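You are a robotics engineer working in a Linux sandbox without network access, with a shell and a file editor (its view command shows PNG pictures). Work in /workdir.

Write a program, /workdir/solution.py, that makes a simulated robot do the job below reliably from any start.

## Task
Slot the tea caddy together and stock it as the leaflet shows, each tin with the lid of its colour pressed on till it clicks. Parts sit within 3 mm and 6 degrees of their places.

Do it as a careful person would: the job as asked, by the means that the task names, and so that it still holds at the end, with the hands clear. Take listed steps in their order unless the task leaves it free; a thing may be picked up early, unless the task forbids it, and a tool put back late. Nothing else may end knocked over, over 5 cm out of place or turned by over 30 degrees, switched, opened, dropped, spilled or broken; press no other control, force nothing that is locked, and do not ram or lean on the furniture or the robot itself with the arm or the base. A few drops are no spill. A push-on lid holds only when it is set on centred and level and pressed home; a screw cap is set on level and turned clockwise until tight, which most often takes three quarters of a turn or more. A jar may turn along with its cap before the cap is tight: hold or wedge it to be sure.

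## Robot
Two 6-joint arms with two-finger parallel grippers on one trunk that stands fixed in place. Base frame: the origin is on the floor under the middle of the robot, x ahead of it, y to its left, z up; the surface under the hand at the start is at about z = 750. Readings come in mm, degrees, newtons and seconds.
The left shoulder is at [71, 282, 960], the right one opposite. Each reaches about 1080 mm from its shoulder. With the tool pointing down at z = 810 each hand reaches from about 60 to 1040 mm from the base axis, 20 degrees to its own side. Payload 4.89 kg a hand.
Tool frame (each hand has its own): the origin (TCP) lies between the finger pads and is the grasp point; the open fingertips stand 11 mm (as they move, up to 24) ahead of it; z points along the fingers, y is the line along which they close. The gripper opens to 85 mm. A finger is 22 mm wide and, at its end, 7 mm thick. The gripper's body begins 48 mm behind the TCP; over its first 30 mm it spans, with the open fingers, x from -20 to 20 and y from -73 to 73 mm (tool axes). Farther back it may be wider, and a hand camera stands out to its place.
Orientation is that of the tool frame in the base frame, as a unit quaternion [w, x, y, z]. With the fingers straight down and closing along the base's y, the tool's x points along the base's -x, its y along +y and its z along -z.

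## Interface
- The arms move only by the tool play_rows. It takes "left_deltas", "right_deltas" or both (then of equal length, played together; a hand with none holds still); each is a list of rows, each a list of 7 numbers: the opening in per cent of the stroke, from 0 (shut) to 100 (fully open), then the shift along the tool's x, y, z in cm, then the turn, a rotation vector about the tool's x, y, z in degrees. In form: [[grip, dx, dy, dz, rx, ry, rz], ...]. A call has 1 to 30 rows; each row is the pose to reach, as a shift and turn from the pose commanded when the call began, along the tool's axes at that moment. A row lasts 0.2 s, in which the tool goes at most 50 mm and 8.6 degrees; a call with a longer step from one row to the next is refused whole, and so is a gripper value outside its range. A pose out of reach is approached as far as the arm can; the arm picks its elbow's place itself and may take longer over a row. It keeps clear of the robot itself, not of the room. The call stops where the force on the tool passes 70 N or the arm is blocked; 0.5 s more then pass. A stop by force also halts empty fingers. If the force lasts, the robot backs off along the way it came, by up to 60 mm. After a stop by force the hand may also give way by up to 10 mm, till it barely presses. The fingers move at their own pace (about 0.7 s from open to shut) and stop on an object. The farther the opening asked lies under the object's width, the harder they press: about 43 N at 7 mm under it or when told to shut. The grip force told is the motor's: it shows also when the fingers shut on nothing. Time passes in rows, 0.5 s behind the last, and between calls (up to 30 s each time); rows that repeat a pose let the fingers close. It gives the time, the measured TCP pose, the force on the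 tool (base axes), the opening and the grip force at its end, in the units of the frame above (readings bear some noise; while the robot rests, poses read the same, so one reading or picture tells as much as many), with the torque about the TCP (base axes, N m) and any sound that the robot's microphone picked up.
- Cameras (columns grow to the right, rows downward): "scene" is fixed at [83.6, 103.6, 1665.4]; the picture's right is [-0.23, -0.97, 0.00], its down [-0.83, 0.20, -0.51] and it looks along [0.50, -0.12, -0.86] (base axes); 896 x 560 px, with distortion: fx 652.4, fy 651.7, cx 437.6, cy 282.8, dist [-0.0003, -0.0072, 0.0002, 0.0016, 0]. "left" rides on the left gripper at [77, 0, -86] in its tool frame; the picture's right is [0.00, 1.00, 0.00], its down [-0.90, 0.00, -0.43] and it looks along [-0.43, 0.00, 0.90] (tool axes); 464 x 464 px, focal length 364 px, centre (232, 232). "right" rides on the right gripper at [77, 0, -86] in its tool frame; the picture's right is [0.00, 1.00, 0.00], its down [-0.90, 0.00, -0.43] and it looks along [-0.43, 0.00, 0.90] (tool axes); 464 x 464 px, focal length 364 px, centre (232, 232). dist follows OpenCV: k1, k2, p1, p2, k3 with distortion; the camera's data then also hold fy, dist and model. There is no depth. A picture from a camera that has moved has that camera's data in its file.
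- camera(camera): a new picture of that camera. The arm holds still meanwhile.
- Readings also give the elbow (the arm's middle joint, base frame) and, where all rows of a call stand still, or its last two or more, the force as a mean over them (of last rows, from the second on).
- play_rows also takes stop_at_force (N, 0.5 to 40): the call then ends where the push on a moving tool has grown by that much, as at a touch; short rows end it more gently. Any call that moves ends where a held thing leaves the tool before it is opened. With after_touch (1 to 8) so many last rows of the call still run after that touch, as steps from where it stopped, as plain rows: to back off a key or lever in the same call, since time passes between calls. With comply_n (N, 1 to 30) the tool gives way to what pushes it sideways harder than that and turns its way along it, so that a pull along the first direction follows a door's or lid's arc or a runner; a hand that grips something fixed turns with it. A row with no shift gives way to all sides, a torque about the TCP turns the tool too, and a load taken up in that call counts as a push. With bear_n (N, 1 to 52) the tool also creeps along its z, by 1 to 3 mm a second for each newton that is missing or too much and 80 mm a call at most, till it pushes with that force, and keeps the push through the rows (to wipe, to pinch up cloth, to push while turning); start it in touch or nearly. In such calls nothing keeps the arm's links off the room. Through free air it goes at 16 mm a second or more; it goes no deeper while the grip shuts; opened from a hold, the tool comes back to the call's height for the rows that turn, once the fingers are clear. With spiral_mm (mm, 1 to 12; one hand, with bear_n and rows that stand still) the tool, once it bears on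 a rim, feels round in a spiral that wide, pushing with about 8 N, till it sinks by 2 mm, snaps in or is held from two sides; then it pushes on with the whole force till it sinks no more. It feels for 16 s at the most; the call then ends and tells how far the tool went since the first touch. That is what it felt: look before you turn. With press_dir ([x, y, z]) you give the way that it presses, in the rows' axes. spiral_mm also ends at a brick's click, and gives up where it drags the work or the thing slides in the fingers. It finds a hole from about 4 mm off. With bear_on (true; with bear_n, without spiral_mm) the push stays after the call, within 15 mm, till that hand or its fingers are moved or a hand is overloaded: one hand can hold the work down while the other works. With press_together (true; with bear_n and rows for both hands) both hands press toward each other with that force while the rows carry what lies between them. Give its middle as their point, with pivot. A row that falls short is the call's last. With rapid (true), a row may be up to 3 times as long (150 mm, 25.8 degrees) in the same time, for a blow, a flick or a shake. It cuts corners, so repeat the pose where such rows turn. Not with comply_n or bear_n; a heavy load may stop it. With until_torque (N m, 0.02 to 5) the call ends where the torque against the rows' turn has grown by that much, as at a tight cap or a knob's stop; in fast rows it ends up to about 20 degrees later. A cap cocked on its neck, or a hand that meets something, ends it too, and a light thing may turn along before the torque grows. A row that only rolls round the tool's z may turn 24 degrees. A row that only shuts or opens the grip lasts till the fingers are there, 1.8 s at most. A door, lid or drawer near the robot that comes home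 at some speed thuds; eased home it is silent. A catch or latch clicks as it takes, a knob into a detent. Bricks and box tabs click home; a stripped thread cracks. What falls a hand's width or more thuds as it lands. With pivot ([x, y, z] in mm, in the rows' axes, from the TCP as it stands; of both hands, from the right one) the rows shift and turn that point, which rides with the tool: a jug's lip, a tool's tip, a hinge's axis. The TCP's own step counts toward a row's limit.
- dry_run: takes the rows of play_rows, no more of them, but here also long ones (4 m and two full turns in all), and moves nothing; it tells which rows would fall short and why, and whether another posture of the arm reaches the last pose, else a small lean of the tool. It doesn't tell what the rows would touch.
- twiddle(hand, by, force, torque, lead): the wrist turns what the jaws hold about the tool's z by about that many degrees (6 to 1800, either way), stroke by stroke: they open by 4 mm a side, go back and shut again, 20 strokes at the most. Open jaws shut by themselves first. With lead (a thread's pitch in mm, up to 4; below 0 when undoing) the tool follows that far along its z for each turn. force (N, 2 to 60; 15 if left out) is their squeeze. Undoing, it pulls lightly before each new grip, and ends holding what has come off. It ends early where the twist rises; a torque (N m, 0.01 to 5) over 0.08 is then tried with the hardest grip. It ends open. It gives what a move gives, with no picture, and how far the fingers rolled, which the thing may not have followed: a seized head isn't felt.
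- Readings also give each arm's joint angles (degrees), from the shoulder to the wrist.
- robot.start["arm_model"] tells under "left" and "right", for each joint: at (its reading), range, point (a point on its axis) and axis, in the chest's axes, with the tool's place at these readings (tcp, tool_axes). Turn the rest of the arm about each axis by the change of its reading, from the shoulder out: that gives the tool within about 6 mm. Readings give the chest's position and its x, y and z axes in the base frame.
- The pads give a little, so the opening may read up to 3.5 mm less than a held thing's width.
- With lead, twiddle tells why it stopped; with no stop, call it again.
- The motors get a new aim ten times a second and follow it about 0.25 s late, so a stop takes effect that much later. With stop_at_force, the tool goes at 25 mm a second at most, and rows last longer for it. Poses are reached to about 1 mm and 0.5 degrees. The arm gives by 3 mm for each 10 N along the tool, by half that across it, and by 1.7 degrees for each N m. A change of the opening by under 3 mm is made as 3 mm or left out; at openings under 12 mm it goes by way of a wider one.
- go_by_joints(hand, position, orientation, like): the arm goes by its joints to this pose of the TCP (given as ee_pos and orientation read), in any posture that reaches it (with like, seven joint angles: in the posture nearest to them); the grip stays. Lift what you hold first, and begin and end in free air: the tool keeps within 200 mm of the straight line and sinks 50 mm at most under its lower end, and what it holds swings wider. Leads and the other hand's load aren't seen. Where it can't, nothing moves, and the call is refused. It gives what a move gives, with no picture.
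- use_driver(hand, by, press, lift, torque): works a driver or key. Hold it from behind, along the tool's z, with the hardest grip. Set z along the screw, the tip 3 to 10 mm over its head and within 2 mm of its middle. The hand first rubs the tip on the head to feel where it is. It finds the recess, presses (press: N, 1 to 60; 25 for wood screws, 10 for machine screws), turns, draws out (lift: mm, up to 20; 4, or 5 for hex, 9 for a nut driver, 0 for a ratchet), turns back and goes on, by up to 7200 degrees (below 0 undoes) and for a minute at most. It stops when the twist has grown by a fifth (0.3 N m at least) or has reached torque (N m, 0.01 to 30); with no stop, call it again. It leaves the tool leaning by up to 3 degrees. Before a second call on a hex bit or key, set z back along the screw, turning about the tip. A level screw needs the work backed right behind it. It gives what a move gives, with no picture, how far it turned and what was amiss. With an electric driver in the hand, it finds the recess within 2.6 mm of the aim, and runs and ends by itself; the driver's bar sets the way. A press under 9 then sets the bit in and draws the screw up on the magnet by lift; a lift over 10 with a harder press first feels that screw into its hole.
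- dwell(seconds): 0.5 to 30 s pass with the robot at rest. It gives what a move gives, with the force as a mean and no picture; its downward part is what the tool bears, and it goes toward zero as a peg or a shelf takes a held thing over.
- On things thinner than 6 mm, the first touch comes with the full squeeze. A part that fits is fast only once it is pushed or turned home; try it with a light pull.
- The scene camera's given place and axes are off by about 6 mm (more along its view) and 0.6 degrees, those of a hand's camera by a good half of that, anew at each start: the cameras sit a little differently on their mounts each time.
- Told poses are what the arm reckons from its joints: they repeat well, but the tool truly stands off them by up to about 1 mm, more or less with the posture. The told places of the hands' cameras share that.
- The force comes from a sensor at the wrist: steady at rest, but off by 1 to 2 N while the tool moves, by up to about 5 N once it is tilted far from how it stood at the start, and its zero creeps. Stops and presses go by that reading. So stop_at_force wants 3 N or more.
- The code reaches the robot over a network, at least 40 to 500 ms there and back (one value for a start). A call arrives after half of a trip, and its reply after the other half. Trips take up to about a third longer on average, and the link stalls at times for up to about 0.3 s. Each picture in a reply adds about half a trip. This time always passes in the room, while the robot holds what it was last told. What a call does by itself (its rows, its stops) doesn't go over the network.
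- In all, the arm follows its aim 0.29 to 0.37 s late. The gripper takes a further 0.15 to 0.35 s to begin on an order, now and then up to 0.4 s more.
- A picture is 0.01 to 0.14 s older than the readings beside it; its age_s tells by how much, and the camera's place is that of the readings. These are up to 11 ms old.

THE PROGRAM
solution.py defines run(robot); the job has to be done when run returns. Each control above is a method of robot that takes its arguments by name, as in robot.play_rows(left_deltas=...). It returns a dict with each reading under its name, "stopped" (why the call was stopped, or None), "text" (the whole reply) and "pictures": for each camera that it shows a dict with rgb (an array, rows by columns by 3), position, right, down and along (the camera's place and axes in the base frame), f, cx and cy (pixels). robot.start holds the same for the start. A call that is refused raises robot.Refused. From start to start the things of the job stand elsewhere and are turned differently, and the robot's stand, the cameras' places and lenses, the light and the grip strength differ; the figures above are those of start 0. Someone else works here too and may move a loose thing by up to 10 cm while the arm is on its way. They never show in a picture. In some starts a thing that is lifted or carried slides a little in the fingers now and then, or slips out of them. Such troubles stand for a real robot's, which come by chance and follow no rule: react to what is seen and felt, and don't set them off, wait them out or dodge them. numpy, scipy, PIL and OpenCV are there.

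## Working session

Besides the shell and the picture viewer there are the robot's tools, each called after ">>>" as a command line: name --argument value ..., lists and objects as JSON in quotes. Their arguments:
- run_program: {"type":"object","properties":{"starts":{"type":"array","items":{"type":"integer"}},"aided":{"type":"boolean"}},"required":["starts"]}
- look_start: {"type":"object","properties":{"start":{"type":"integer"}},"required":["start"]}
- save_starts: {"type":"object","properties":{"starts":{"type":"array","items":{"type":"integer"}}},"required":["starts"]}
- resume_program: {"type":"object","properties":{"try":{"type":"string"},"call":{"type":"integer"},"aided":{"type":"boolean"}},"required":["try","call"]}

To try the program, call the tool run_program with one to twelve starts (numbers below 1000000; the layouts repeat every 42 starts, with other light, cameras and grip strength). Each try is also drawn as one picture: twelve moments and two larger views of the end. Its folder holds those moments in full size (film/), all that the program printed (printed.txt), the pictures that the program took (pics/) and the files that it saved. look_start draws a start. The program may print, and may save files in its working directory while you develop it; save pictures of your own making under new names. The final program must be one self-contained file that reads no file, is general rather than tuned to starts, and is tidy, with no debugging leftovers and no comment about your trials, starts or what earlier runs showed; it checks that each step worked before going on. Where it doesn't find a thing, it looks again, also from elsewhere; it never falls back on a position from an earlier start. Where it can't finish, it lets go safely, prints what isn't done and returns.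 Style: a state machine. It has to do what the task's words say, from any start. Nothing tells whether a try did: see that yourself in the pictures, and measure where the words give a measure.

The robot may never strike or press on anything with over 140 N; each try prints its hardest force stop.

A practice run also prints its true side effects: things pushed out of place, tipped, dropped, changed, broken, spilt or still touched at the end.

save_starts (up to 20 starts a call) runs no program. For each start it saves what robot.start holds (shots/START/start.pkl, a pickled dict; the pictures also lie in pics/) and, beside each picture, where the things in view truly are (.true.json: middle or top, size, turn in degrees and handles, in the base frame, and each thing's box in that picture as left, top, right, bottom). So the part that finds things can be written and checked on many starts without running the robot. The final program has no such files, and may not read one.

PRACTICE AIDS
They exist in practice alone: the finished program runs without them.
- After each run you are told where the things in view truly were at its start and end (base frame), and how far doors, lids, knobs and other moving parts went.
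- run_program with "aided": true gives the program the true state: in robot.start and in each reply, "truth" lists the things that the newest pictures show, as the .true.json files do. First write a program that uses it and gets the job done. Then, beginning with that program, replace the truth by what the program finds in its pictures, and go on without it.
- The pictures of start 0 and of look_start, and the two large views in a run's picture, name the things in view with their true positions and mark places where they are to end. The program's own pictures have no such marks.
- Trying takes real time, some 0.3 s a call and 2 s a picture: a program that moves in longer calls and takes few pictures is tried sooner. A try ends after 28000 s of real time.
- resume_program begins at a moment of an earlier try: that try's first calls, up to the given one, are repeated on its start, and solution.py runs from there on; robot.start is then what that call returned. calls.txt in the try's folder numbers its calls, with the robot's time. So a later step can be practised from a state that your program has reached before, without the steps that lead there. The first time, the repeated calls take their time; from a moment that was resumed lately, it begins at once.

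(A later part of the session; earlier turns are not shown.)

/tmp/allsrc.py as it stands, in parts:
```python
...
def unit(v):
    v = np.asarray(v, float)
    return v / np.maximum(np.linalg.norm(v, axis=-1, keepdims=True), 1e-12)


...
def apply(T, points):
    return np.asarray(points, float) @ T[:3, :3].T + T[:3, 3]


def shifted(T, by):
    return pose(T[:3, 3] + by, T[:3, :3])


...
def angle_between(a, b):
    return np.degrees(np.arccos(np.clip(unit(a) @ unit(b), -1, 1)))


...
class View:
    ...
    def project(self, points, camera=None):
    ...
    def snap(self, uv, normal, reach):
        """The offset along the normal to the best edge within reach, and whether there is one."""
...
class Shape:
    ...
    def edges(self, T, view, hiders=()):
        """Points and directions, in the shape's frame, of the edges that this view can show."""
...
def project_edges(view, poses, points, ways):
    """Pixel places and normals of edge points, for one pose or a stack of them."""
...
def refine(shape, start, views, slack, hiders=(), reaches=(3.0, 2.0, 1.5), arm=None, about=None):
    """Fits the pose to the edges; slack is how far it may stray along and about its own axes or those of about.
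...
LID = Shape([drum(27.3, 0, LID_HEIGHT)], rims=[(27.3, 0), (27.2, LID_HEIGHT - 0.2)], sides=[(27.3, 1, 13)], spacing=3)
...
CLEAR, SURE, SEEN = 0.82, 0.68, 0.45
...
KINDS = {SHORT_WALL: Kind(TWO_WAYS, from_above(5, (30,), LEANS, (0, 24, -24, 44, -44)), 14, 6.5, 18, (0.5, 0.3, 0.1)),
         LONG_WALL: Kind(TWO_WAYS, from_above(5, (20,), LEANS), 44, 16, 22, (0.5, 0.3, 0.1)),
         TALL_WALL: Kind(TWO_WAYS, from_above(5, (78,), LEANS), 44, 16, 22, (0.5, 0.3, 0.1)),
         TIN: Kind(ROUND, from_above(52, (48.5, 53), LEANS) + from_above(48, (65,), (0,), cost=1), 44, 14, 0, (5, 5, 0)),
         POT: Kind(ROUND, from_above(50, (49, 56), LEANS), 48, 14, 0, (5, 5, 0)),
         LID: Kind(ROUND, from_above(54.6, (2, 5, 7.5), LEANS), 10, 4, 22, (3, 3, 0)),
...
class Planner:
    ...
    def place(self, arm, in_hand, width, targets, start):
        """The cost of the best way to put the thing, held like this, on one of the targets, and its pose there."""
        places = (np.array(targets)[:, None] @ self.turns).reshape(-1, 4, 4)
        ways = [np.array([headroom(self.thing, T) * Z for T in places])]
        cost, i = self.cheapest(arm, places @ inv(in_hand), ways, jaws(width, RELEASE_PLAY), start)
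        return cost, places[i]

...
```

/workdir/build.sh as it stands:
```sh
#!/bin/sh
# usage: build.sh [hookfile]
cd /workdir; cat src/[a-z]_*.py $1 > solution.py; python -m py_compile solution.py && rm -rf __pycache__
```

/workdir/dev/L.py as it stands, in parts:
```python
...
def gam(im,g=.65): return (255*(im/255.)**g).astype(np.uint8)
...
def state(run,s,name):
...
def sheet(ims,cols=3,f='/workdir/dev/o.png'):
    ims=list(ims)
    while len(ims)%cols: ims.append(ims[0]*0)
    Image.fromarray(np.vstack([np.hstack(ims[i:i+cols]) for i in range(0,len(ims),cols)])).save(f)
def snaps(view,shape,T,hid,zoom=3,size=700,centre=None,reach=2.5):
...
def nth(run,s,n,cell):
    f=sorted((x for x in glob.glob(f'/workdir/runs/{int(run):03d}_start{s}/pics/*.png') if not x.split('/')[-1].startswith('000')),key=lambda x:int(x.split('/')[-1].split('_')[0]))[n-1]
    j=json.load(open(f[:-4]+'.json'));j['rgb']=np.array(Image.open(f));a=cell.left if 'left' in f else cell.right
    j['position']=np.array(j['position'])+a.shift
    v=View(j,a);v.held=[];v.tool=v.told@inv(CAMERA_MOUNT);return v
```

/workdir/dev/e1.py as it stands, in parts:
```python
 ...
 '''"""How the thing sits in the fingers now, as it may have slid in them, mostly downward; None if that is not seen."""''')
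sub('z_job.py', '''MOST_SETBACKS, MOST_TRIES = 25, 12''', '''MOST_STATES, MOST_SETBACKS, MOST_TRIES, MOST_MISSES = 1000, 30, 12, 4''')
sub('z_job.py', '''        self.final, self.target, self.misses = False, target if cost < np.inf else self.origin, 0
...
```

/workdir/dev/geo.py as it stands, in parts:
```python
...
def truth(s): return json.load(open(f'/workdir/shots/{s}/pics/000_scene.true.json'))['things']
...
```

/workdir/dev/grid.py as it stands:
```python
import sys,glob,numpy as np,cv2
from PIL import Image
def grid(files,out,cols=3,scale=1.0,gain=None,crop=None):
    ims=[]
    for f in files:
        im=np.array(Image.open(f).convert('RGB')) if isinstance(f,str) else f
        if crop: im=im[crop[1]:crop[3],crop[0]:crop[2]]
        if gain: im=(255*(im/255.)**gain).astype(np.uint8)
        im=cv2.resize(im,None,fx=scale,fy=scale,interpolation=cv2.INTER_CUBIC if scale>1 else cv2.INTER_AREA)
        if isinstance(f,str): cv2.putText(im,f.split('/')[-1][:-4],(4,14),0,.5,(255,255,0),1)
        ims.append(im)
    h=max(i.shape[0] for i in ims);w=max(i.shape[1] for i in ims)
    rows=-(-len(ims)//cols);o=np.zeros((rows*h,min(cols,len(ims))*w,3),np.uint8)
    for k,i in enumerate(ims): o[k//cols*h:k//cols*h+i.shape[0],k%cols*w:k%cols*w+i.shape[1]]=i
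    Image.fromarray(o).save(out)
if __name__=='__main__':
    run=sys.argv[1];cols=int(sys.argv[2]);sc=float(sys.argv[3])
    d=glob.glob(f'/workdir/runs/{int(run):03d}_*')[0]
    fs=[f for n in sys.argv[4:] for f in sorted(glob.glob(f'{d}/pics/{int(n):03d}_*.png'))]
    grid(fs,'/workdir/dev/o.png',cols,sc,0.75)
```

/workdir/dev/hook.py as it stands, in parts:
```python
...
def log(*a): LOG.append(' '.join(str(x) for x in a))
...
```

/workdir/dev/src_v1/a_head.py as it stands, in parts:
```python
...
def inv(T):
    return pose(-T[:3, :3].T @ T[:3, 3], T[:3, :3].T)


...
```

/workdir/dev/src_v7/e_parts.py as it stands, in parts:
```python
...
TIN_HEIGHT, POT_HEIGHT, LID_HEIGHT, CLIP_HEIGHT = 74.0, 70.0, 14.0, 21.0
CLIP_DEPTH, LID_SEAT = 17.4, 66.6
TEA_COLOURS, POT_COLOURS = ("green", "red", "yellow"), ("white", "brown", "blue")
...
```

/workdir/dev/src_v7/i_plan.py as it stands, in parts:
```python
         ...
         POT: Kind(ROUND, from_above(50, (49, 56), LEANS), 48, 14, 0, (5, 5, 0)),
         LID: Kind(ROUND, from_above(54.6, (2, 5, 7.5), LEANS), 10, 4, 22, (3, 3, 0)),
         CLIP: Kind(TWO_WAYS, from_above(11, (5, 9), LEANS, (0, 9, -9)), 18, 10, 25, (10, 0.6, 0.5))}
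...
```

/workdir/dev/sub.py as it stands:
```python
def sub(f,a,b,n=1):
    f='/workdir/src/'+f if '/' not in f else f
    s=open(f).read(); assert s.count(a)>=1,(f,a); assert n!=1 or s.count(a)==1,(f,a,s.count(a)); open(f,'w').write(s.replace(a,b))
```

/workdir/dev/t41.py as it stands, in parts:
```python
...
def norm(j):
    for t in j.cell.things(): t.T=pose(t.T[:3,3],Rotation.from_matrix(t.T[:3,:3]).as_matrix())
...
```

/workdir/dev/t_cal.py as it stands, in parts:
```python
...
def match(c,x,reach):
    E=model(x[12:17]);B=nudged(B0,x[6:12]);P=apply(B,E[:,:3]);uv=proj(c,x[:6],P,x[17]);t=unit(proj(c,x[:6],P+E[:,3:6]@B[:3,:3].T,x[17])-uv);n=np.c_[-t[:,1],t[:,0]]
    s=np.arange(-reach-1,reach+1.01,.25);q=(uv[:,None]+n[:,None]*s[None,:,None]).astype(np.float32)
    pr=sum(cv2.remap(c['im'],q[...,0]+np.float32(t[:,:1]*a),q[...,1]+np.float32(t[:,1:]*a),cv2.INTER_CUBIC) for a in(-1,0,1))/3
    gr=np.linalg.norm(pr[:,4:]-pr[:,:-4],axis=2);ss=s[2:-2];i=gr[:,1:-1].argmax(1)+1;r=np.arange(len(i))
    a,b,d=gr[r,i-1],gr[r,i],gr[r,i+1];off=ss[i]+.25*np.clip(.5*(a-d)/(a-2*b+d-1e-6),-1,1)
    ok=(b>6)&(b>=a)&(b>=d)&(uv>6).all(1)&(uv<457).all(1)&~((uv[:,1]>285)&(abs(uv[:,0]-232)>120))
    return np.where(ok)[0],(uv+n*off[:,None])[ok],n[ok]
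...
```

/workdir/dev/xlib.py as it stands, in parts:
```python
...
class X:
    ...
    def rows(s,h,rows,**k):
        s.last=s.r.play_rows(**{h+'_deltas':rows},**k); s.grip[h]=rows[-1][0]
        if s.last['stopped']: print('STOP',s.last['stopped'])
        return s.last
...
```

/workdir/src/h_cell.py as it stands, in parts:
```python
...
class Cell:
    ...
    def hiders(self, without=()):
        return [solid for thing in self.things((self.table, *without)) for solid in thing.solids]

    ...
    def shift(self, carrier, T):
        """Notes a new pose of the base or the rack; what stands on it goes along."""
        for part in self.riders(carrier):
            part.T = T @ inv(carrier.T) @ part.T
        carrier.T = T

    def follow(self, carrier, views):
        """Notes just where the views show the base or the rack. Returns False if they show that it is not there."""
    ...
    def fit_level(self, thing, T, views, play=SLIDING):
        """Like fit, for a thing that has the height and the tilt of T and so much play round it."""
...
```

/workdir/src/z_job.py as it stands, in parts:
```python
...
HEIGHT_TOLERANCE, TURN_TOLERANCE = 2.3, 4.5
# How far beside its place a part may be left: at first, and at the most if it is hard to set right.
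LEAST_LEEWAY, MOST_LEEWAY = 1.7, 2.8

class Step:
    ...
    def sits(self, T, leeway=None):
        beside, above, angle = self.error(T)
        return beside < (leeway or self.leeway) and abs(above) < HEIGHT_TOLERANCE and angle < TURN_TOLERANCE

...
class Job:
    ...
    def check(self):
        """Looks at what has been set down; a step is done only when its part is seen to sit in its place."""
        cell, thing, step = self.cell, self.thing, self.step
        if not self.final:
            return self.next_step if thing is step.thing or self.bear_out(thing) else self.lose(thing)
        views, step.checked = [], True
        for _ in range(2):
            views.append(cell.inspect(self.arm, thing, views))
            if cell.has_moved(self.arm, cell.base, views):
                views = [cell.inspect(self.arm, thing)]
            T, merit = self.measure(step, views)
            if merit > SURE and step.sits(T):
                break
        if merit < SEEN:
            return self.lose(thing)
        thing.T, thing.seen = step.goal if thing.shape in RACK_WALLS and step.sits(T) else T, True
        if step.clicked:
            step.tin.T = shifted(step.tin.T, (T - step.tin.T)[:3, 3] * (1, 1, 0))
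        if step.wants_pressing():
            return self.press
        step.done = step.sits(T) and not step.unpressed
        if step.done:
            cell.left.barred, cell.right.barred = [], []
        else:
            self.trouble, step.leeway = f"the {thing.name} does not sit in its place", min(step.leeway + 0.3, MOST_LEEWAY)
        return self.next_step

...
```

```bash
cd /workdir/dev && cat > truth.txt <<'EOF'
33 85 591 -7 543 41 494 88 445 135 471 15 519 64 566 113 x x 542 89 591 41 446 87 422 63 495 38 471 16 543 -7
33 93 547 -50 498 -3 450 45 401 93 426 -27 474 22 521 69 451 93 499 45 547 -2 402 44 379 20 450 -4 426 -27 499 -51
33 96 559 -102 505 -60 451 -18 398 23 437 -93 478 -39 520 14 446 29 499 -14 554 -54 403 -25 383 -51 458 -66 436 -92 511 -109
33 97 543 -22 498 30 454 81 409 132 425 11 476 55 527 100 458 129 502 78 547 26 405 85 381 62 450 33 424 11 495 -19
33 98 507 19 460 68 414 118 367 168 387 46 437 93 487 140 416 168 463 116 510 67 365 120 341 95 412 69 387 46 459 19
33 99 507 -119 464 -66 421 -14 378 39 390 -83 443 -41 495 3 427 35 470 -19 512 -71 373 -9 348 -32 416 -62 390 -83 460 -115
33 100 569 -57 525 -4 482 48 439 101 451 -22 504 22 556 66 487 97 529 44 574 -9 434 52 409 30 477 -1 452 -22 521 -52
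33 101 587 -79 539 -31 491 17 443 65 467 -55 515 -7 563 41 492 66 539 17 588 -31 443 16 418 -7 491 -32 466 -55 539 -80
33 102 546 -51 498 -3 450 45 402 93 426 -27 474 21 522 69 451 93 498 44 546 -4 402 46 378 21 449 -3 426 -26 498 -51
33 103 574 -76 525 -29 476 18 427 65 453 -55 500 -6 548 43 476 66 524 21 574 -28 426 17 405 -8 476 -31 453 -55 526 -78
33 104 448 354 380 358 312 361 244 364 343 291 346 359 349 427 280 396 346 394 415 390 276 328 275 294 344 324 343 291 412 322
33 105 518 21 470 70 423 119 376 168 398 47 447 95 496 142 424 168 472 117 519 69 375 119 351 96 422 71 398 46 470 21
34 106 617 -122 569 -73 521 -25 474 23 497 -97 545 -50 594 -1 524 25 570 -25 618 -74 474 -25 450 -49 521 -74 498 -97 569 -122
34 107 611 -25 558 19 506 62 453 105 489 -12 532 40 576 92 502 110 555 66 607 23 458 57 437 31 510 14 489 -13 563 -29
34 108 513 -52 467 -2 421 48 375 98 394 -23 444 23 495 69 423 96 470 45 516 -5 373 49 348 28 420 -1 395 -23 466 -51
34 109 565 -117 516 -71 466 -25 416 21 445 -98 491 -49 537 1 464 24 514 -24 564 -69 418 -27 396 -52 468 -74 444 -98 517 -121
34 110 590 91 539 137 489 182 438 227 469 108 514 159 559 210 486 229 538 184 588 139 441 178 419 153 491 134 469 108 543 88
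34 111 569 59 524 111 480 162 435 214 451 92 502 136 554 181 483 210 528 158 573 108 432 165 407 143 477 114 451 92 521 62
34 112 546 -122 498 -74 449 -27 401 21 426 -99 474 -51 522 -2 449 21 498 -26 546 -75 401 -27 377 -51 449 -74 427 -100 498 -123
34 113 588 -74 536 -29 485 15 434 60 465 -58 510 -7 556 44 482 63 534 18 585 -27 437 12 415 -13 488 -34 466 -59 540 -78
34 114 514 17 469 68 424 119 379 170 396 48 447 93 498 138 426 167 472 116 517 65 376 122 351 98 421 71 396 48 466 19
34 115 517 68 465 113 414 157 362 202 395 84 439 135 485 187 x x 462 162 514 116 366 154 344 128 418 109 395 83 468 64
34 128 521 143 473 192 425 240 377 289 401 168 449 216 498 264 425 287 473 239 521 191 377 240 353 217 424 192 400 169 473 144
34 129 562 8 507 49 453 90 399 131 440 15 480 69 521 123 448 136 502 95 556 57 406 83 385 55 461 41 440 15 515 1
EOF
cat > tr.py <<'EOF'
from L import *
NAMES=['green lid','red lid','yellow lid','white pot','white name clip','brown pot','brown name clip','blue pot']
PL=np.array([(-68,34),(0,34),(68,34),(-68,-34),(-68,-68),(0,-34),(0,-68),(68,-34)],float)
W=np.array([(102,0),(34,0),(-34,0),(-102,0),(0,-68),(0,0),(0,68)],float)
def truths():
    for l in open('/workdir/dev/truth.txt'):
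        f=l.split();run,s=int(f[0]),int(f[1]);p=np.array([np.nan if x=='x' else float(x) for x in f[2:]]).reshape(-1,2)
        w=p[:7];c=w.mean(0);zw=(w-c)@(1,1j);a=np.angle((zw*np.conj(W@(1,1j))).sum())
        e=((p[7:]-c)@(1,1j))*np.exp(-1j*a)-PL@(1,1j)
        yield run,s,np.c_[e.real,e.imag]
if __name__=='__main__':
    A=[];M=[]
    for run,s,e in truths():
        j=state(run,s,'*_review');m=[]
        for n in NAMES:
            st=next(x for x in j.steps if x.thing.name==n);m.append((inv(st.goal)@st.thing.T)[:2,3] @ st.place[:2,:2].T)
            m[-1]=(inv(j.cell.base.T)@st.thing.T)[:2,3]-st.place[:2,3]
        A.append(e);M.append(m)
        print(s,'true',np.hypot(*e.T).round(1),'meas err',np.hypot(*(np.array(m)-e).T).round(1))
    A=np.array(A);M=np.array(M)
    print('true mean',np.nanmean(A,0).T,'sd',np.nanstd(A,0).T,sep='\n');print('meas-true mean',np.nanmean(M-A,0).T,'sd',np.nanstd(M-A,0).T,sep='\n')
EOF
python tr.py
```

```text
85 true [nan 0.5 0.2 0.1 0.4 1.8 0.7 0.8] meas err [nan 0.3 1.3 0.4 0.6 0.4 0.6 0.2]
93 true [1.8 1.4 0.8 0.9 1.4 1.  0.3 0.6] meas err [0.8 0.6 1.7 0.1 0.8 0.3 0.5 0.3]
96 true [0.6 1.6 1.2 0.9 0.3 0.6 1.2 1.2] meas err [0.6 0.1 0.3 0.6 0.3 0.4 0.5 0.4]
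97 true [1.  0.5 0.8 1.  0.9 0.4 0.8 0.7] meas err [1.4 0.8 0.6 0.6 0.4 0.7 0.5 0.5]
98 true [2.1 1.3 1.7 0.9 1.2 0.9 0.7 1.3] meas err [0.5 0.5 1.3 0.7 0.7 0.6 0.6 0.3]
99 true [1.5 1.2 0.3 0.2 1.8 0.4 0.2 1. ] meas err [1.  0.4 0.7 0.7 1.  0.5 0.4 0.5]
100 true [1.  1.  0.8 0.7 1.5 1.4 0.9 0.1] meas err [0.9 1.4 1.  0.2 0.8 0.5 0.8 0.3]
101 true [1.4 0.1 0.9 1.  0.8 1.  0.9 0.9] meas err [0.8 0.4 0.5 0.5 0.4 0.5 0.5 0.5]
102 true [1.  1.  1.  1.  0.2 1.  1.1 0.1] meas err [0.8 0.2 0.3 0.7 0.2 0.4 0.6 0.3]
103 true [1.  2.2 1.1 1.9 0.8 1.2 0.4 0.7] meas err [1.  0.9 1.  0.9 0.2 0.2 0.7 0.4]
104 true [0.4 1.8 0.5 0.6 0.5 1.2 0.3 0.3] meas err [0.4 1.1 0.9 0.3 0.4 1.  0.5 0.5]
105 true [0.9 1.4 0.5 0.9 0.4 0.4 1.3 1.1] meas err [1.  0.1 0.7 0.3 0.4 0.7 0.4 0.4]
106 true [3.1 0.7 0.8 0.7 0.9 0.8 1.1 0.5] meas err [1.5 0.5 0.7 0.7 0.6 0.5 0.7 0.3]
107 true [0.7 1.2 0.8 0.3 0.6 0.5 0.8 0.4] meas err [0.9 0.6 0.7 0.2 0.8 0.4 0.1 0.7]
108 true [0.2 1.3 1.2 1.1 0.9 1.4 1.  1.3] meas err [0.2 0.6 0.2 0.2 0.8 0.4 0.8 0.6]
109 true [1.1 0.7 0.6 0.1 1.2 0.8 0.7 1.7] meas err [0.3 0.2 0.7 0.4 0.7 0.5 0.6 0.7]
110 true [0.8 1.5 0.7 1.1 1.2 0.4 0.5 1. ] meas err [0.2 0.4 0.1 0.4 0.7 0.6 0.4 0.2]
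111 true [0.4 0.7 1.  0.6 0.9 0.6 0.3 0.8] meas err [1.3 0.9 1.1 0.5 0.2 0.3 0.4 0.6]
112 true [0.4 0.6 0.9 0.4 0.6 1.2 1.4 0.6] meas err [0.6 1.  0.1 0.5 0.9 0.8 0.2 1.1]
113 true [0.4 1.2 1.2 0.2 0.5 1.4 0.9 0.9] meas err [1.6 0.1 0.5 0.3 0.3 0.3 0.3 0.4]
114 true [1.2 0.3 0.3 0.3 1.3 0.3 0.4 0.8] meas err [0.4 0.2 0.2 0.7 1.1 0.5 0.2 0.4]
115 true [nan 1.2 0.8 0.1 0.5 0.8 0.8 1.1] meas err [nan 1.  0.5 0.3 0.4 0.2 0.5 0.6]
128 true [1.4 1.  0.5 0.5 0.4 1.  1.1 0.4] meas err [0.3 0.5 0.7 0.4 0.6 0.8 0.5 0.4]
129 true [2.1 1.9 1.8 0.5 0.9 1.6 0.6 0.9] meas err [0.8 0.8 0.5 0.  0.5 0.7 0.3 0.2]
true mean
[[ 0.21  0.39  0.44  0.05  0.47  0.26  0.11  0.45]
 [ 0.46  0.14  0.34 -0.27  0.09 -0.46 -0.04 -0.27]]
sd
[[0.72 0.92 0.46 0.6  0.67 0.71 0.68 0.5 ]
 [0.97 0.66 0.57 0.43 0.44 0.48 0.47 0.5 ]]
meas-true mean
[[-0.01  0.23  0.23  0.19 -0.04  0.23  0.04  0.02]
 [-0.62 -0.24 -0.52  0.12 -0.02  0.2   0.03  0.11]]
sd
[[0.39 0.44 0.35 0.32 0.45 0.35 0.33 0.37]
 [0.49 0.38 0.41 0.32 0.44 0.28 0.39 0.3 ]]
```

```bash
cd /workdir/dev && cat > t73.py <<'EOF'
from tr import *
from multiprocessing import Pool
def one(a):
    run,s,e=a
    j=state(run,s,'*_review');c=j.cell
    n=len([x for x in glob.glob(f'/workdir/runs/{run:03d}_start{s}/pics/*.png') if not x.split('/')[-1].startswith('000')])
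    vs=[nth(run,s,k,c) for k in (n-1,n)]
    out={}
    b0=c.base.T
    for key,v in (('a',vs[:1]),('b',vs[1:]),('ab',vs)):
        c.shift(c.base,b0);c.follow(c.base,v);m=[]
        for nm in NAMES:
            st=next(x for x in j.steps if x.thing.name==nm)
            T,merit=c.fit_level(st.thing,st.aim,v,KINDS[st.thing.shape].play)
            r=list((inv(c.base.T)@T)[:2,3]-st.place[:2,3])
            if key=='ab':
                F,_=refine(st.thing.shape,T,v,(3,3,3,.1,.1,0),c.hiders([st.thing]),(3,2,1.5));r+=list((inv(c.base.T)@F)[:3,3]-st.place[:3,3])
            m.append(r)
        m=np.array(m);m[:,:2]-=e
        if key=='ab': m[:,2:4]-=e
        out[key]=m
    return out
if __name__=='__main__':
    R=Pool(8).map(one,list(truths()))
    for k in ('a','b','ab'):
        M=np.array([r[k] for r in R]);print(k,'mean',np.nanmean(M,0).T,'sd',np.nanstd(M,0).T,'max',np.nanmax(np.hypot(M[...,0],M[...,1]),0),sep='\n')
EOF
nproc; python t73.py
```

```text
2
a
mean
[[ 0.47  0.02 -0.46  0.13  0.06  0.18  0.12  0.  ]
 [-0.74 -0.83 -0.93  0.13  0.01  0.2   0.09  0.12]]
sd
[[0.38 0.32 0.31 0.31 0.4  0.32 0.33 0.42]
 [0.36 0.39 0.36 0.33 0.33 0.26 0.36 0.3 ]]
max
[1.5  1.56 2.06 0.77 1.12 0.88 1.02 1.21]
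b
mean
[[ 0.04 -0.22 -0.3   0.12  0.02  0.22 -1.56  0.14]
 [-0.24 -0.12 -0.3   0.02 -0.16  0.04 -0.52  0.08]]
sd
[[0.37 0.35 0.33 0.28 0.36 0.34 4.68 0.43]
 [0.41 0.32 0.3  0.37 0.31 0.31 0.75 0.32]]
max
[ 1.27  0.92  1.02  1.09  0.9   0.87 12.68  1.12]
ab
mean
[[ 0.07 -0.11 -0.33  0.1   0.05  0.21  0.19  0.08]
 [-0.24 -0.23 -0.33  0.09 -0.01  0.09  0.01  0.09]
 [ 0.11 -0.01 -0.16  0.09  0.08  0.2   0.23  0.08]
 [-0.18 -0.1  -0.27  0.09 -0.06  0.08 -0.28  0.11]
 [-0.45 -0.61 -0.43  0.12  0.18  0.15  0.7  -0.04]]
sd
[[0.38 0.32 0.32 0.28 0.37 0.33 0.32 0.41]
 [0.43 0.34 0.31 0.34 0.35 0.29 0.37 0.3 ]
 [0.38 0.32 0.33 0.27 0.36 0.34 0.31 0.42]
 [0.46 0.34 0.31 0.35 0.32 0.29 0.55 0.33]
 [0.36 0.29 0.25 0.35 0.41 0.36 0.87 0.36]]
max
[1.14 0.87 1.01 0.85 1.02 0.8  0.99 1.19]
```

```bash
cd /workdir/dev && cat > t74.py <<'EOF'
from tr import *
ims=[];rows=[]
for run,s,e in truths():
    j=state(run,s,'*_review');c=j.cell
    n=len([x for x in glob.glob(f'/workdir/runs/{run:03d}_start{s}/pics/*.png') if not x.split('/')[-1].startswith('000')])
    vs=[nth(run,s,k,c) for k in (n-1,n)]
    c.follow(c.base,vs)
    for i,nm in enumerate(NAMES[:3]):
        if np.isnan(e[i,0]): continue
        st=next(x for x in j.steps if x.thing.name==nm)
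        T=c.base.T@shifted(st.place,(*e[i],0))
        for k,v in enumerate(vs):
            p,w=LID.edges(T,v,c.hiders([st.thing]));uv,nn=project_edges(v,T,p,w);o,wt=v.snap(uv,nn,3)
            out=np.sign(((uv-v.project(apply(T,(0,0,7))))*nn).sum(1));mm=np.linalg.norm(T[:3,3]-v.eye)/364
            eye=unit(apply(inv(T),v.eye)[:2]);cs=unit(p[:,:2])@eye
            for name,m in (('top near',(p[:,2]>13.5)&(cs>.6)),('top far',(p[:,2]>13.5)&(cs<-.6)),('top side',(p[:,2]>13.5)&(abs(cs)<.4)),('bottom',(p[:,2]<.1)&(cs>.6))):
                m=m&(wt>.15)
                if m.any(): rows.append((k,name,np.median((o*out*mm)[m]),angle_between(v.eye-T[:3,3],Z)))
            if s in (106,113) and i==0: ims.append(snaps(v,LID,T,c.hiders([st.thing]),5,480,apply(T,(0,0,7))))
for k in (0,1):
    for name in ('top near','top far','top side','bottom'):
        r=np.array([x[2:] for x in rows if x[:2]==(k,name)])
        if len(r): print(k,name,len(r),np.median(r,0),r[:,0].std())
sheet(ims,2)
EOF
python t74.py
```

```text
0 top near 68 [ 0.82 46.18] 0.33981694969828374
0 top far 65 [-0.4  46.28] 0.3139546282701937
0 top side 70 [ 0.17 46.13] 0.33585991195140064
0 bottom 69 [ 1.23 46.14] 0.4281495090696966
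1 top near 70 [ 0.48 17.18] 0.38675661856393534
1 top far 70 [-0.2  17.18] 0.3568158516819851
1 top side 70 [-0.03 17.18] 0.1720906945219513
1 bottom 55 [ 0.11 17.37] 0.5424905205476341
```

View /workdir/dev/o.png

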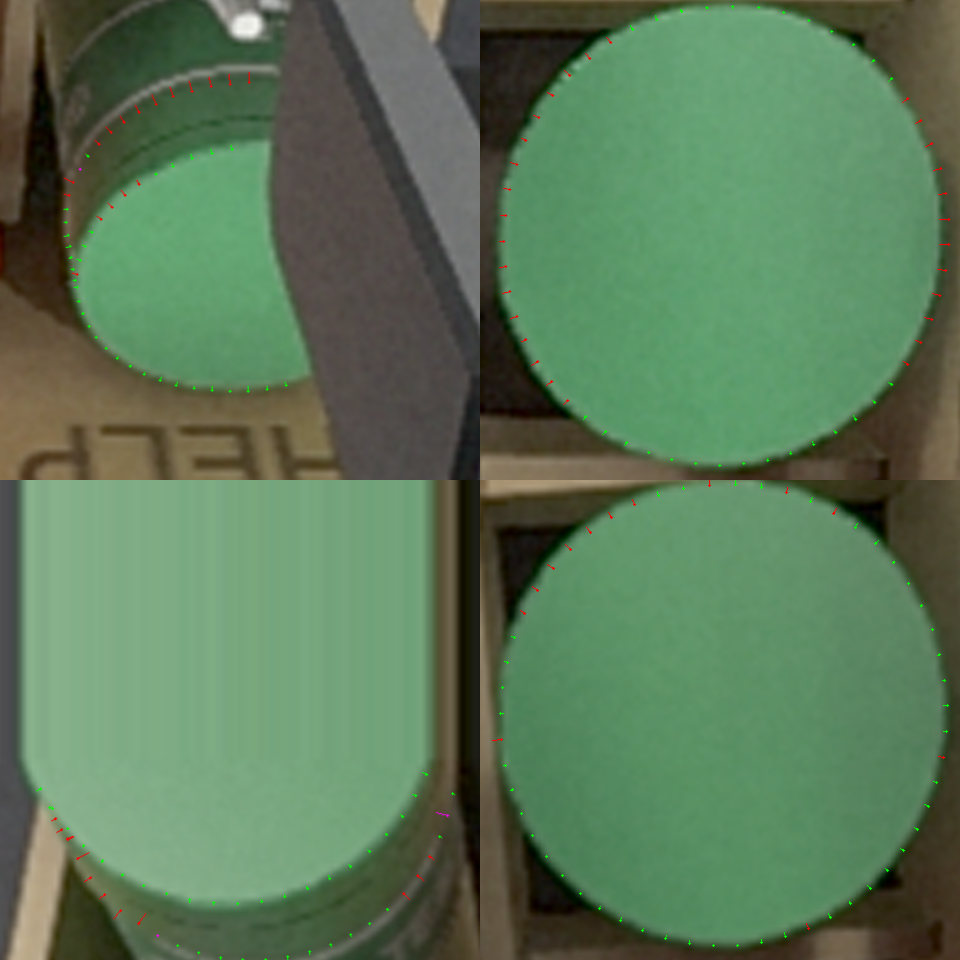

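```bash
cd /workdir/dev && cat > t75.py <<'EOF'
import glob,re,numpy as np
v=[];w=[]
for d in sorted(glob.glob('/workdir/runs/03[2-4]_start*')):
    cur='';fin=False;L=open(d+'/log.txt').read().split('\n')
    for i,l in enumerate(L):
        if l.startswith('sight'): cur=l[6:l.index(' call')];first=True
        if l.startswith('   plan'): fin='final' in l
        m=re.match(r'   feel 6 True ([-\d.]+)',l)
        if m and fin and cur.endswith('lid') and first:
            first=False;v.append((float(m[1]),'s' if 'snap' in L[i-1] else 'n' if 'snap' in L[i+1] else '?'))
        m=re.match(r'   feel 22 (\w+) ([-\d.]+) \[.*, ([-\d.]+)\]',l)
        if m and cur.endswith('lid'): w.append((float(m[2]),float(m[3])))
print(' '.join(f'{a}{b}' for a,b in sorted(v)));print(sorted(w))
EOF
python t75.py
```

```text
-0.1n -0.1n 0.0n 0.1n 0.1n 0.1n 0.2n 0.2n 0.2n 0.2n 0.2s 0.3n 0.3n 0.3n 0.3n 0.3n 0.3n 0.3s 0.4n 0.4n 0.4n 0.4n 0.4n 0.4n 0.4n 0.4n 0.4n 0.4n 0.4n 0.4n 0.4n 0.5? 0.5n 0.5n 0.5n 0.5n 0.5n 0.5n 0.6n 0.6n 0.6n 0.6n 0.6n 0.6n 0.7n 0.7n 0.7n 0.7n 0.7n 0.7n 0.7n 0.7n 0.7n 0.8n 0.8n 0.8n 0.8n 0.8n 0.8n 0.9n 0.9n 0.9n 0.9n 1.0n 1.0n 1.0n 1.1n 1.1n 1.1n 1.1n 1.1n 1.2n 1.2n 1.2n 1.2n 1.2n 1.2n 1.3n 1.3n 1.3n 1.3n 1.3n 1.3n 1.3n 1.3n 1.3n 1.3s 1.4n 1.5n 1.5n 1.6n 1.6n 1.6n 1.6n 1.6n 1.6n 1.7n 1.7n 1.7n 1.8n 2.1n 4.2? 5.4? 5.7? 6.3?
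[(-6.8, 13.6), (-6.7, 12.5), (-6.5, 12.4), (-6.5, 14.6), (-6.4, 12.2), (-6.3, 9.2), (-6.3, 13.6), (-6.2, 14.1), (-6.1, 11.0), (-6.1, 18.2), (-5.9, 10.2), (-5.9, 12.0), (-5.9, 12.9), (-5.9, 17.2), (-5.9, 20.9), (-5.7, 12.6), (-5.6, 13.7), (-5.6, 15.2), (-5.3, 13.4), (-5.1, 17.0), (-5.1, 17.0), (-4.9, 12.5), (-4.9, 13.7), (-4.9, 16.6), (-4.8, 18.3), (-4.6, 14.7), (-4.6, 15.8), (-4.5, 16.9), (-4.5, 17.4), (-4.5, 19.3), (-4.4, 16.6), (-4.4, 18.3), (-4.4, 19.9), (-4.3, 20.2), (-4.2, 0.5), (-4.1, 18.0), (-4.0, 14.9), (-4.0, 16.7), (-3.9, 15.9), (-3.8, 16.7), (-3.6, 18.7), (-3.5, 16.9), (-3.5, 18.7), (-3.5, 20.0), (-3.4, 16.1), (-3.4, 18.6), (-3.4, 18.8), (-3.3, 16.6), (-3.3, 19.7), (-3.3, 20.3), (-3.2, 15.7), (-3.2, 17.7), (-3.1, 18.6), (-2.9, 15.9), (-2.9, 18.4), (-2.9, 19.2), (-2.9, 20.0), (-2.9, 20.0), (-2.9, 20.4), (-2.8, 20.6), (-2.7, 20.1), (-2.6, 17.9), (-2.5, 20.2), (-2.5, 21.0), (-2.4, 21.3), (-2.3, 1.3), (-2.3, 18.6), (-2.3, 19.5), (-2.0, 18.8), (-2.0, 21.9), (-1.9, -0.9), (-1.6, 2.2), (-1.6, 19.6), (-1.5, 0.9), (-1.5, 18.6), (-1.2, 1.2), (-1.2, 20.9), (-1.2, 21.2), (-1.1, -0.3), (-1.1, 19.2), (-0.8, 0.8), (-0.8, 1.1), (-0.8, 2.6), (-0.7, -0.4), (-0.7, 1.5), (-0.7, 20.5), (-0.7, 21.4), (-0.6, 0.5), (-0.6, 2.2), (-0.5, 0.5), (-0.5, 0.8), (-0.5, 1.5), (-0.5, 1.6), (-0.5, 2.4), (-0.5, 20.5), (-0.5, 20.7), (-0.4, -0.6), (-0.4, 0.5), (-0.4, 2.1), (-0.3, 2.3), (-0.3, 3.4), (-0.1, 1.8), (-0.1, 2.7), (0.1, 22.7), (0.2, -0.5)]
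```

```bash
cd /workdir/dev && cat > e2.py <<'EOF'
from sub import sub
sub('e_parts.py','CLIP_DEPTH, LID_SEAT = 17.4, 66.6','CLIP_DEPTH, LID_SEAT = 17.4, 65.7')
sub('i_plan.py','LEANS), 10, 4, 22, (3, 3, 0))','LEANS), 11, 4.5, 22, (3, 3, 0))')
sub('z_job.py','''# How far beside its place a part may be left: at first, and at the most if it is hard to set right.
LEAST_LEEWAY, MOST_LEEWAY = 1.7, 2.8''','''# How far beside its place a part may be left: after one look, after two, and at the most if it is hard to set right.
PLAIN_LEEWAY, LEAST_LEEWAY, MOST_LEEWAY = 1.1, 1.7, 2.5''')
sub('z_job.py','''            if merit > SURE and step.sits(T):
                break''','''            if merit > SURE and step.sits(T, PLAIN_LEEWAY):
                break''')
EOF
python e2.py; python t73.py; grep -n "LID_SEAT" ../src/*.py
```

```text
a
mean
[[ 0.47  0.02 -0.46  0.13  0.06  0.18  0.12  0.  ]
 [-0.74 -0.83 -0.93  0.13  0.01  0.2   0.09  0.12]]
sd
[[0.38 0.32 0.31 0.31 0.4  0.32 0.33 0.42]
 [0.36 0.39 0.36 0.33 0.33 0.26 0.36 0.3 ]]
max
[1.5  1.56 2.06 0.77 1.12 0.88 1.02 1.21]
b
mean
[[ 0.04 -0.22 -0.3   0.12  0.02  0.22 -1.56  0.14]
 [-0.24 -0.12 -0.3   0.02 -0.16  0.04 -0.52  0.08]]
sd
[[0.37 0.35 0.33 0.28 0.36 0.34 4.68 0.43]
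 [0.41 0.32 0.3  0.37 0.31 0.31 0.75 0.32]]
max
[ 1.27  0.92  1.02  1.09  0.9   0.87 12.68  1.12]
ab
mean
[[ 0.07 -0.11 -0.33  0.1   0.05  0.21  0.19  0.08]
 [-0.24 -0.23 -0.33  0.09 -0.01  0.09  0.01  0.09]
 [ 0.11 -0.01 -0.16  0.09  0.08  0.2   0.23  0.08]
 [-0.18 -0.1  -0.27  0.09 -0.06  0.08 -0.28  0.11]
 [-0.45 -0.61 -0.43  0.12  0.18  0.15  0.7  -0.04]]
sd
[[0.38 0.32 0.32 0.28 0.37 0.33 0.32 0.41]
 [0.43 0.34 0.31 0.34 0.35 0.29 0.37 0.3 ]
 [0.38 0.32 0.33 0.27 0.36 0.34 0.31 0.42]
 [0.46 0.34 0.31 0.35 0.32 0.29 0.55 0.33]
 [0.36 0.29 0.25 0.35 0.41 0.36 0.87 0.36]]
max
[1.14 0.87 1.01 0.85 1.02 0.8  0.99 1.19]
../src/e_parts.py:13:CLIP_DEPTH, LID_SEAT = 17.4, 65.7
../src/z_job.py:150:                      + row(lids, PITCH / 2, BASE_TOP + LID_SEAT, tins) + row(pots, -PITCH / 2, BASE_TOP))
```

```bash
cd /workdir/dev && sed -i "s/^    out={}/    out={}\n    for st in j.steps:\n        if st.tin: st.place[2,3]=BASE_TOP+LID_SEAT/" t73.py && python t73.py | cut -c1-22 | tr '\n' ' '; cd ..; ./build.sh dev/hook.py; grep -n -A12 "replan green tin" runs/034_start106/log.txt | head -30;  grep -B8 -A14 "replan yellow tin" runs/034_start110/log.txt | cut -c1-140
```

```text
a mean [[ 0.3  -0.01 -0.31  0  [ 0.21  0.01 -0.03  0 sd [[0.4  0.32 0.31 0.31   [0.36 0.36 0.42 0.33  max [1.01 0.71 1.13 0.77 1 b mean [[ 0.05  0.02  0.23  0  [-0.18 -0.07 -0.26  0 sd [[0.36 0.35 0.33 0.28   [0.41 0.31 0.3  0.37  max [ 1.23  0.75  1.05  1. ab mean [[ 0.1   0.02 -0.    0  [-0.11 -0.02 -0.19  0  [ 0.11 -0.01 -0.15  0  [-0.17 -0.09 -0.27  0  [ 0.43  0.28  0.45  0 sd [[0.39 0.32 0.31 0.28   [0.42 0.33 0.31 0.34   [0.38 0.32 0.34 0.27   [0.46 0.34 0.31 0.35   [0.35 0.29 0.25 0.35  max [0.95 0.74 0.79 0.85 1 167:replan green tin call 300 pic 79 t 717 
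168-   fit_held [-0.1, 0.1, 0.0]
169-   follow base False [0.0, 0.0]
170-   feel 6 True 0.4 [0.8, 0.9, 1.7]
171-   fit_level 1 0.82 [0.8, 0.0]
172-   fit green tin 1 0.8 [0.9, 0.1]
173-   error [0.8, -0.0, 0.0] True
174-sight red tin call 309 pic 81 t 739 
175-   fit red tin 1 0.93 [0.4, 0.3]
176-   plan left final 5.7 lean 0 open 59.0
177-   fit_level 1 0.97 [0.3, 0.0]
178-   fit red tin 2 0.93 [0.2, 0.2]
179-   fit_held [0.6, 0.5, -0.2]
   STOP 343 stopped in row 5 (left hand): the held thing left the tool; the commanded pose is now the measured one []
recover yellow tin call 343 pic 91 t 777 the yellow tin slipped out of the fingers
sight yellow tin call 344 pic 91 t 779 
   fit yellow tin 1 0.88 [5.7, 2.0]
   plan left final 11.7 lean 32 open 63.0
   fit_level 1 0.55 [0.5, 0.0]
   fit yellow tin 2 0.76 [8.5, 6.7]
   fit_held [-2.9, 3.2, -6.5]
replan yellow tin call 354 pic 94 t 804 
   fit_held [0.2, -0.2, 0.5]
   feel 6 True 4.0 [-0.7, 0.8, 1.5]
   fit_level 1 0.75 [5.7, 0.0]
   fit yellow tin 1 0.86 [5.0, 1.2]
   fit_level 2 0.76 [5.8, 0.0]
   fit yellow tin 2 0.7 [10.0, 3.7]
   error [5.8, 0.0, 0.0] False
sight yellow tin call 365 pic 97 t 822 
   fit yellow tin 1 0.74 [0.1, 0.0]
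   fit yellow tin 2 0.77 [0.1, 0.0]
   plan left final 16.9 lean 48 open 63.0
   fit_level 1 0.82 [1.0, 0.0]
   fit yellow tin 3 0.75 [0.4, 0.0]
slide yellow tin call 373 pic 100 t 841 
```

```bash
cd /workdir/dev && cat > t76.py <<'EOF'
from L import *
ims=[]
for run,s in ((33,85),(33,93),(33,97),(34,107)):
    j=state(run,s,'*_review');c=j.cell
    n=len([x for x in glob.glob(f'/workdir/runs/{run:03d}_start{s}/pics/*.png') if not x.split('/')[-1].startswith('000')])
    v=nth(run,s,n-1,c);ims.append(cv2.resize(gam(v.rgb),None,fx=1.3,fy=1.3,interpolation=cv2.INTER_CUBIC))
sheet(ims,2)
EOF
python t76.py
```

```text
(no output)
```

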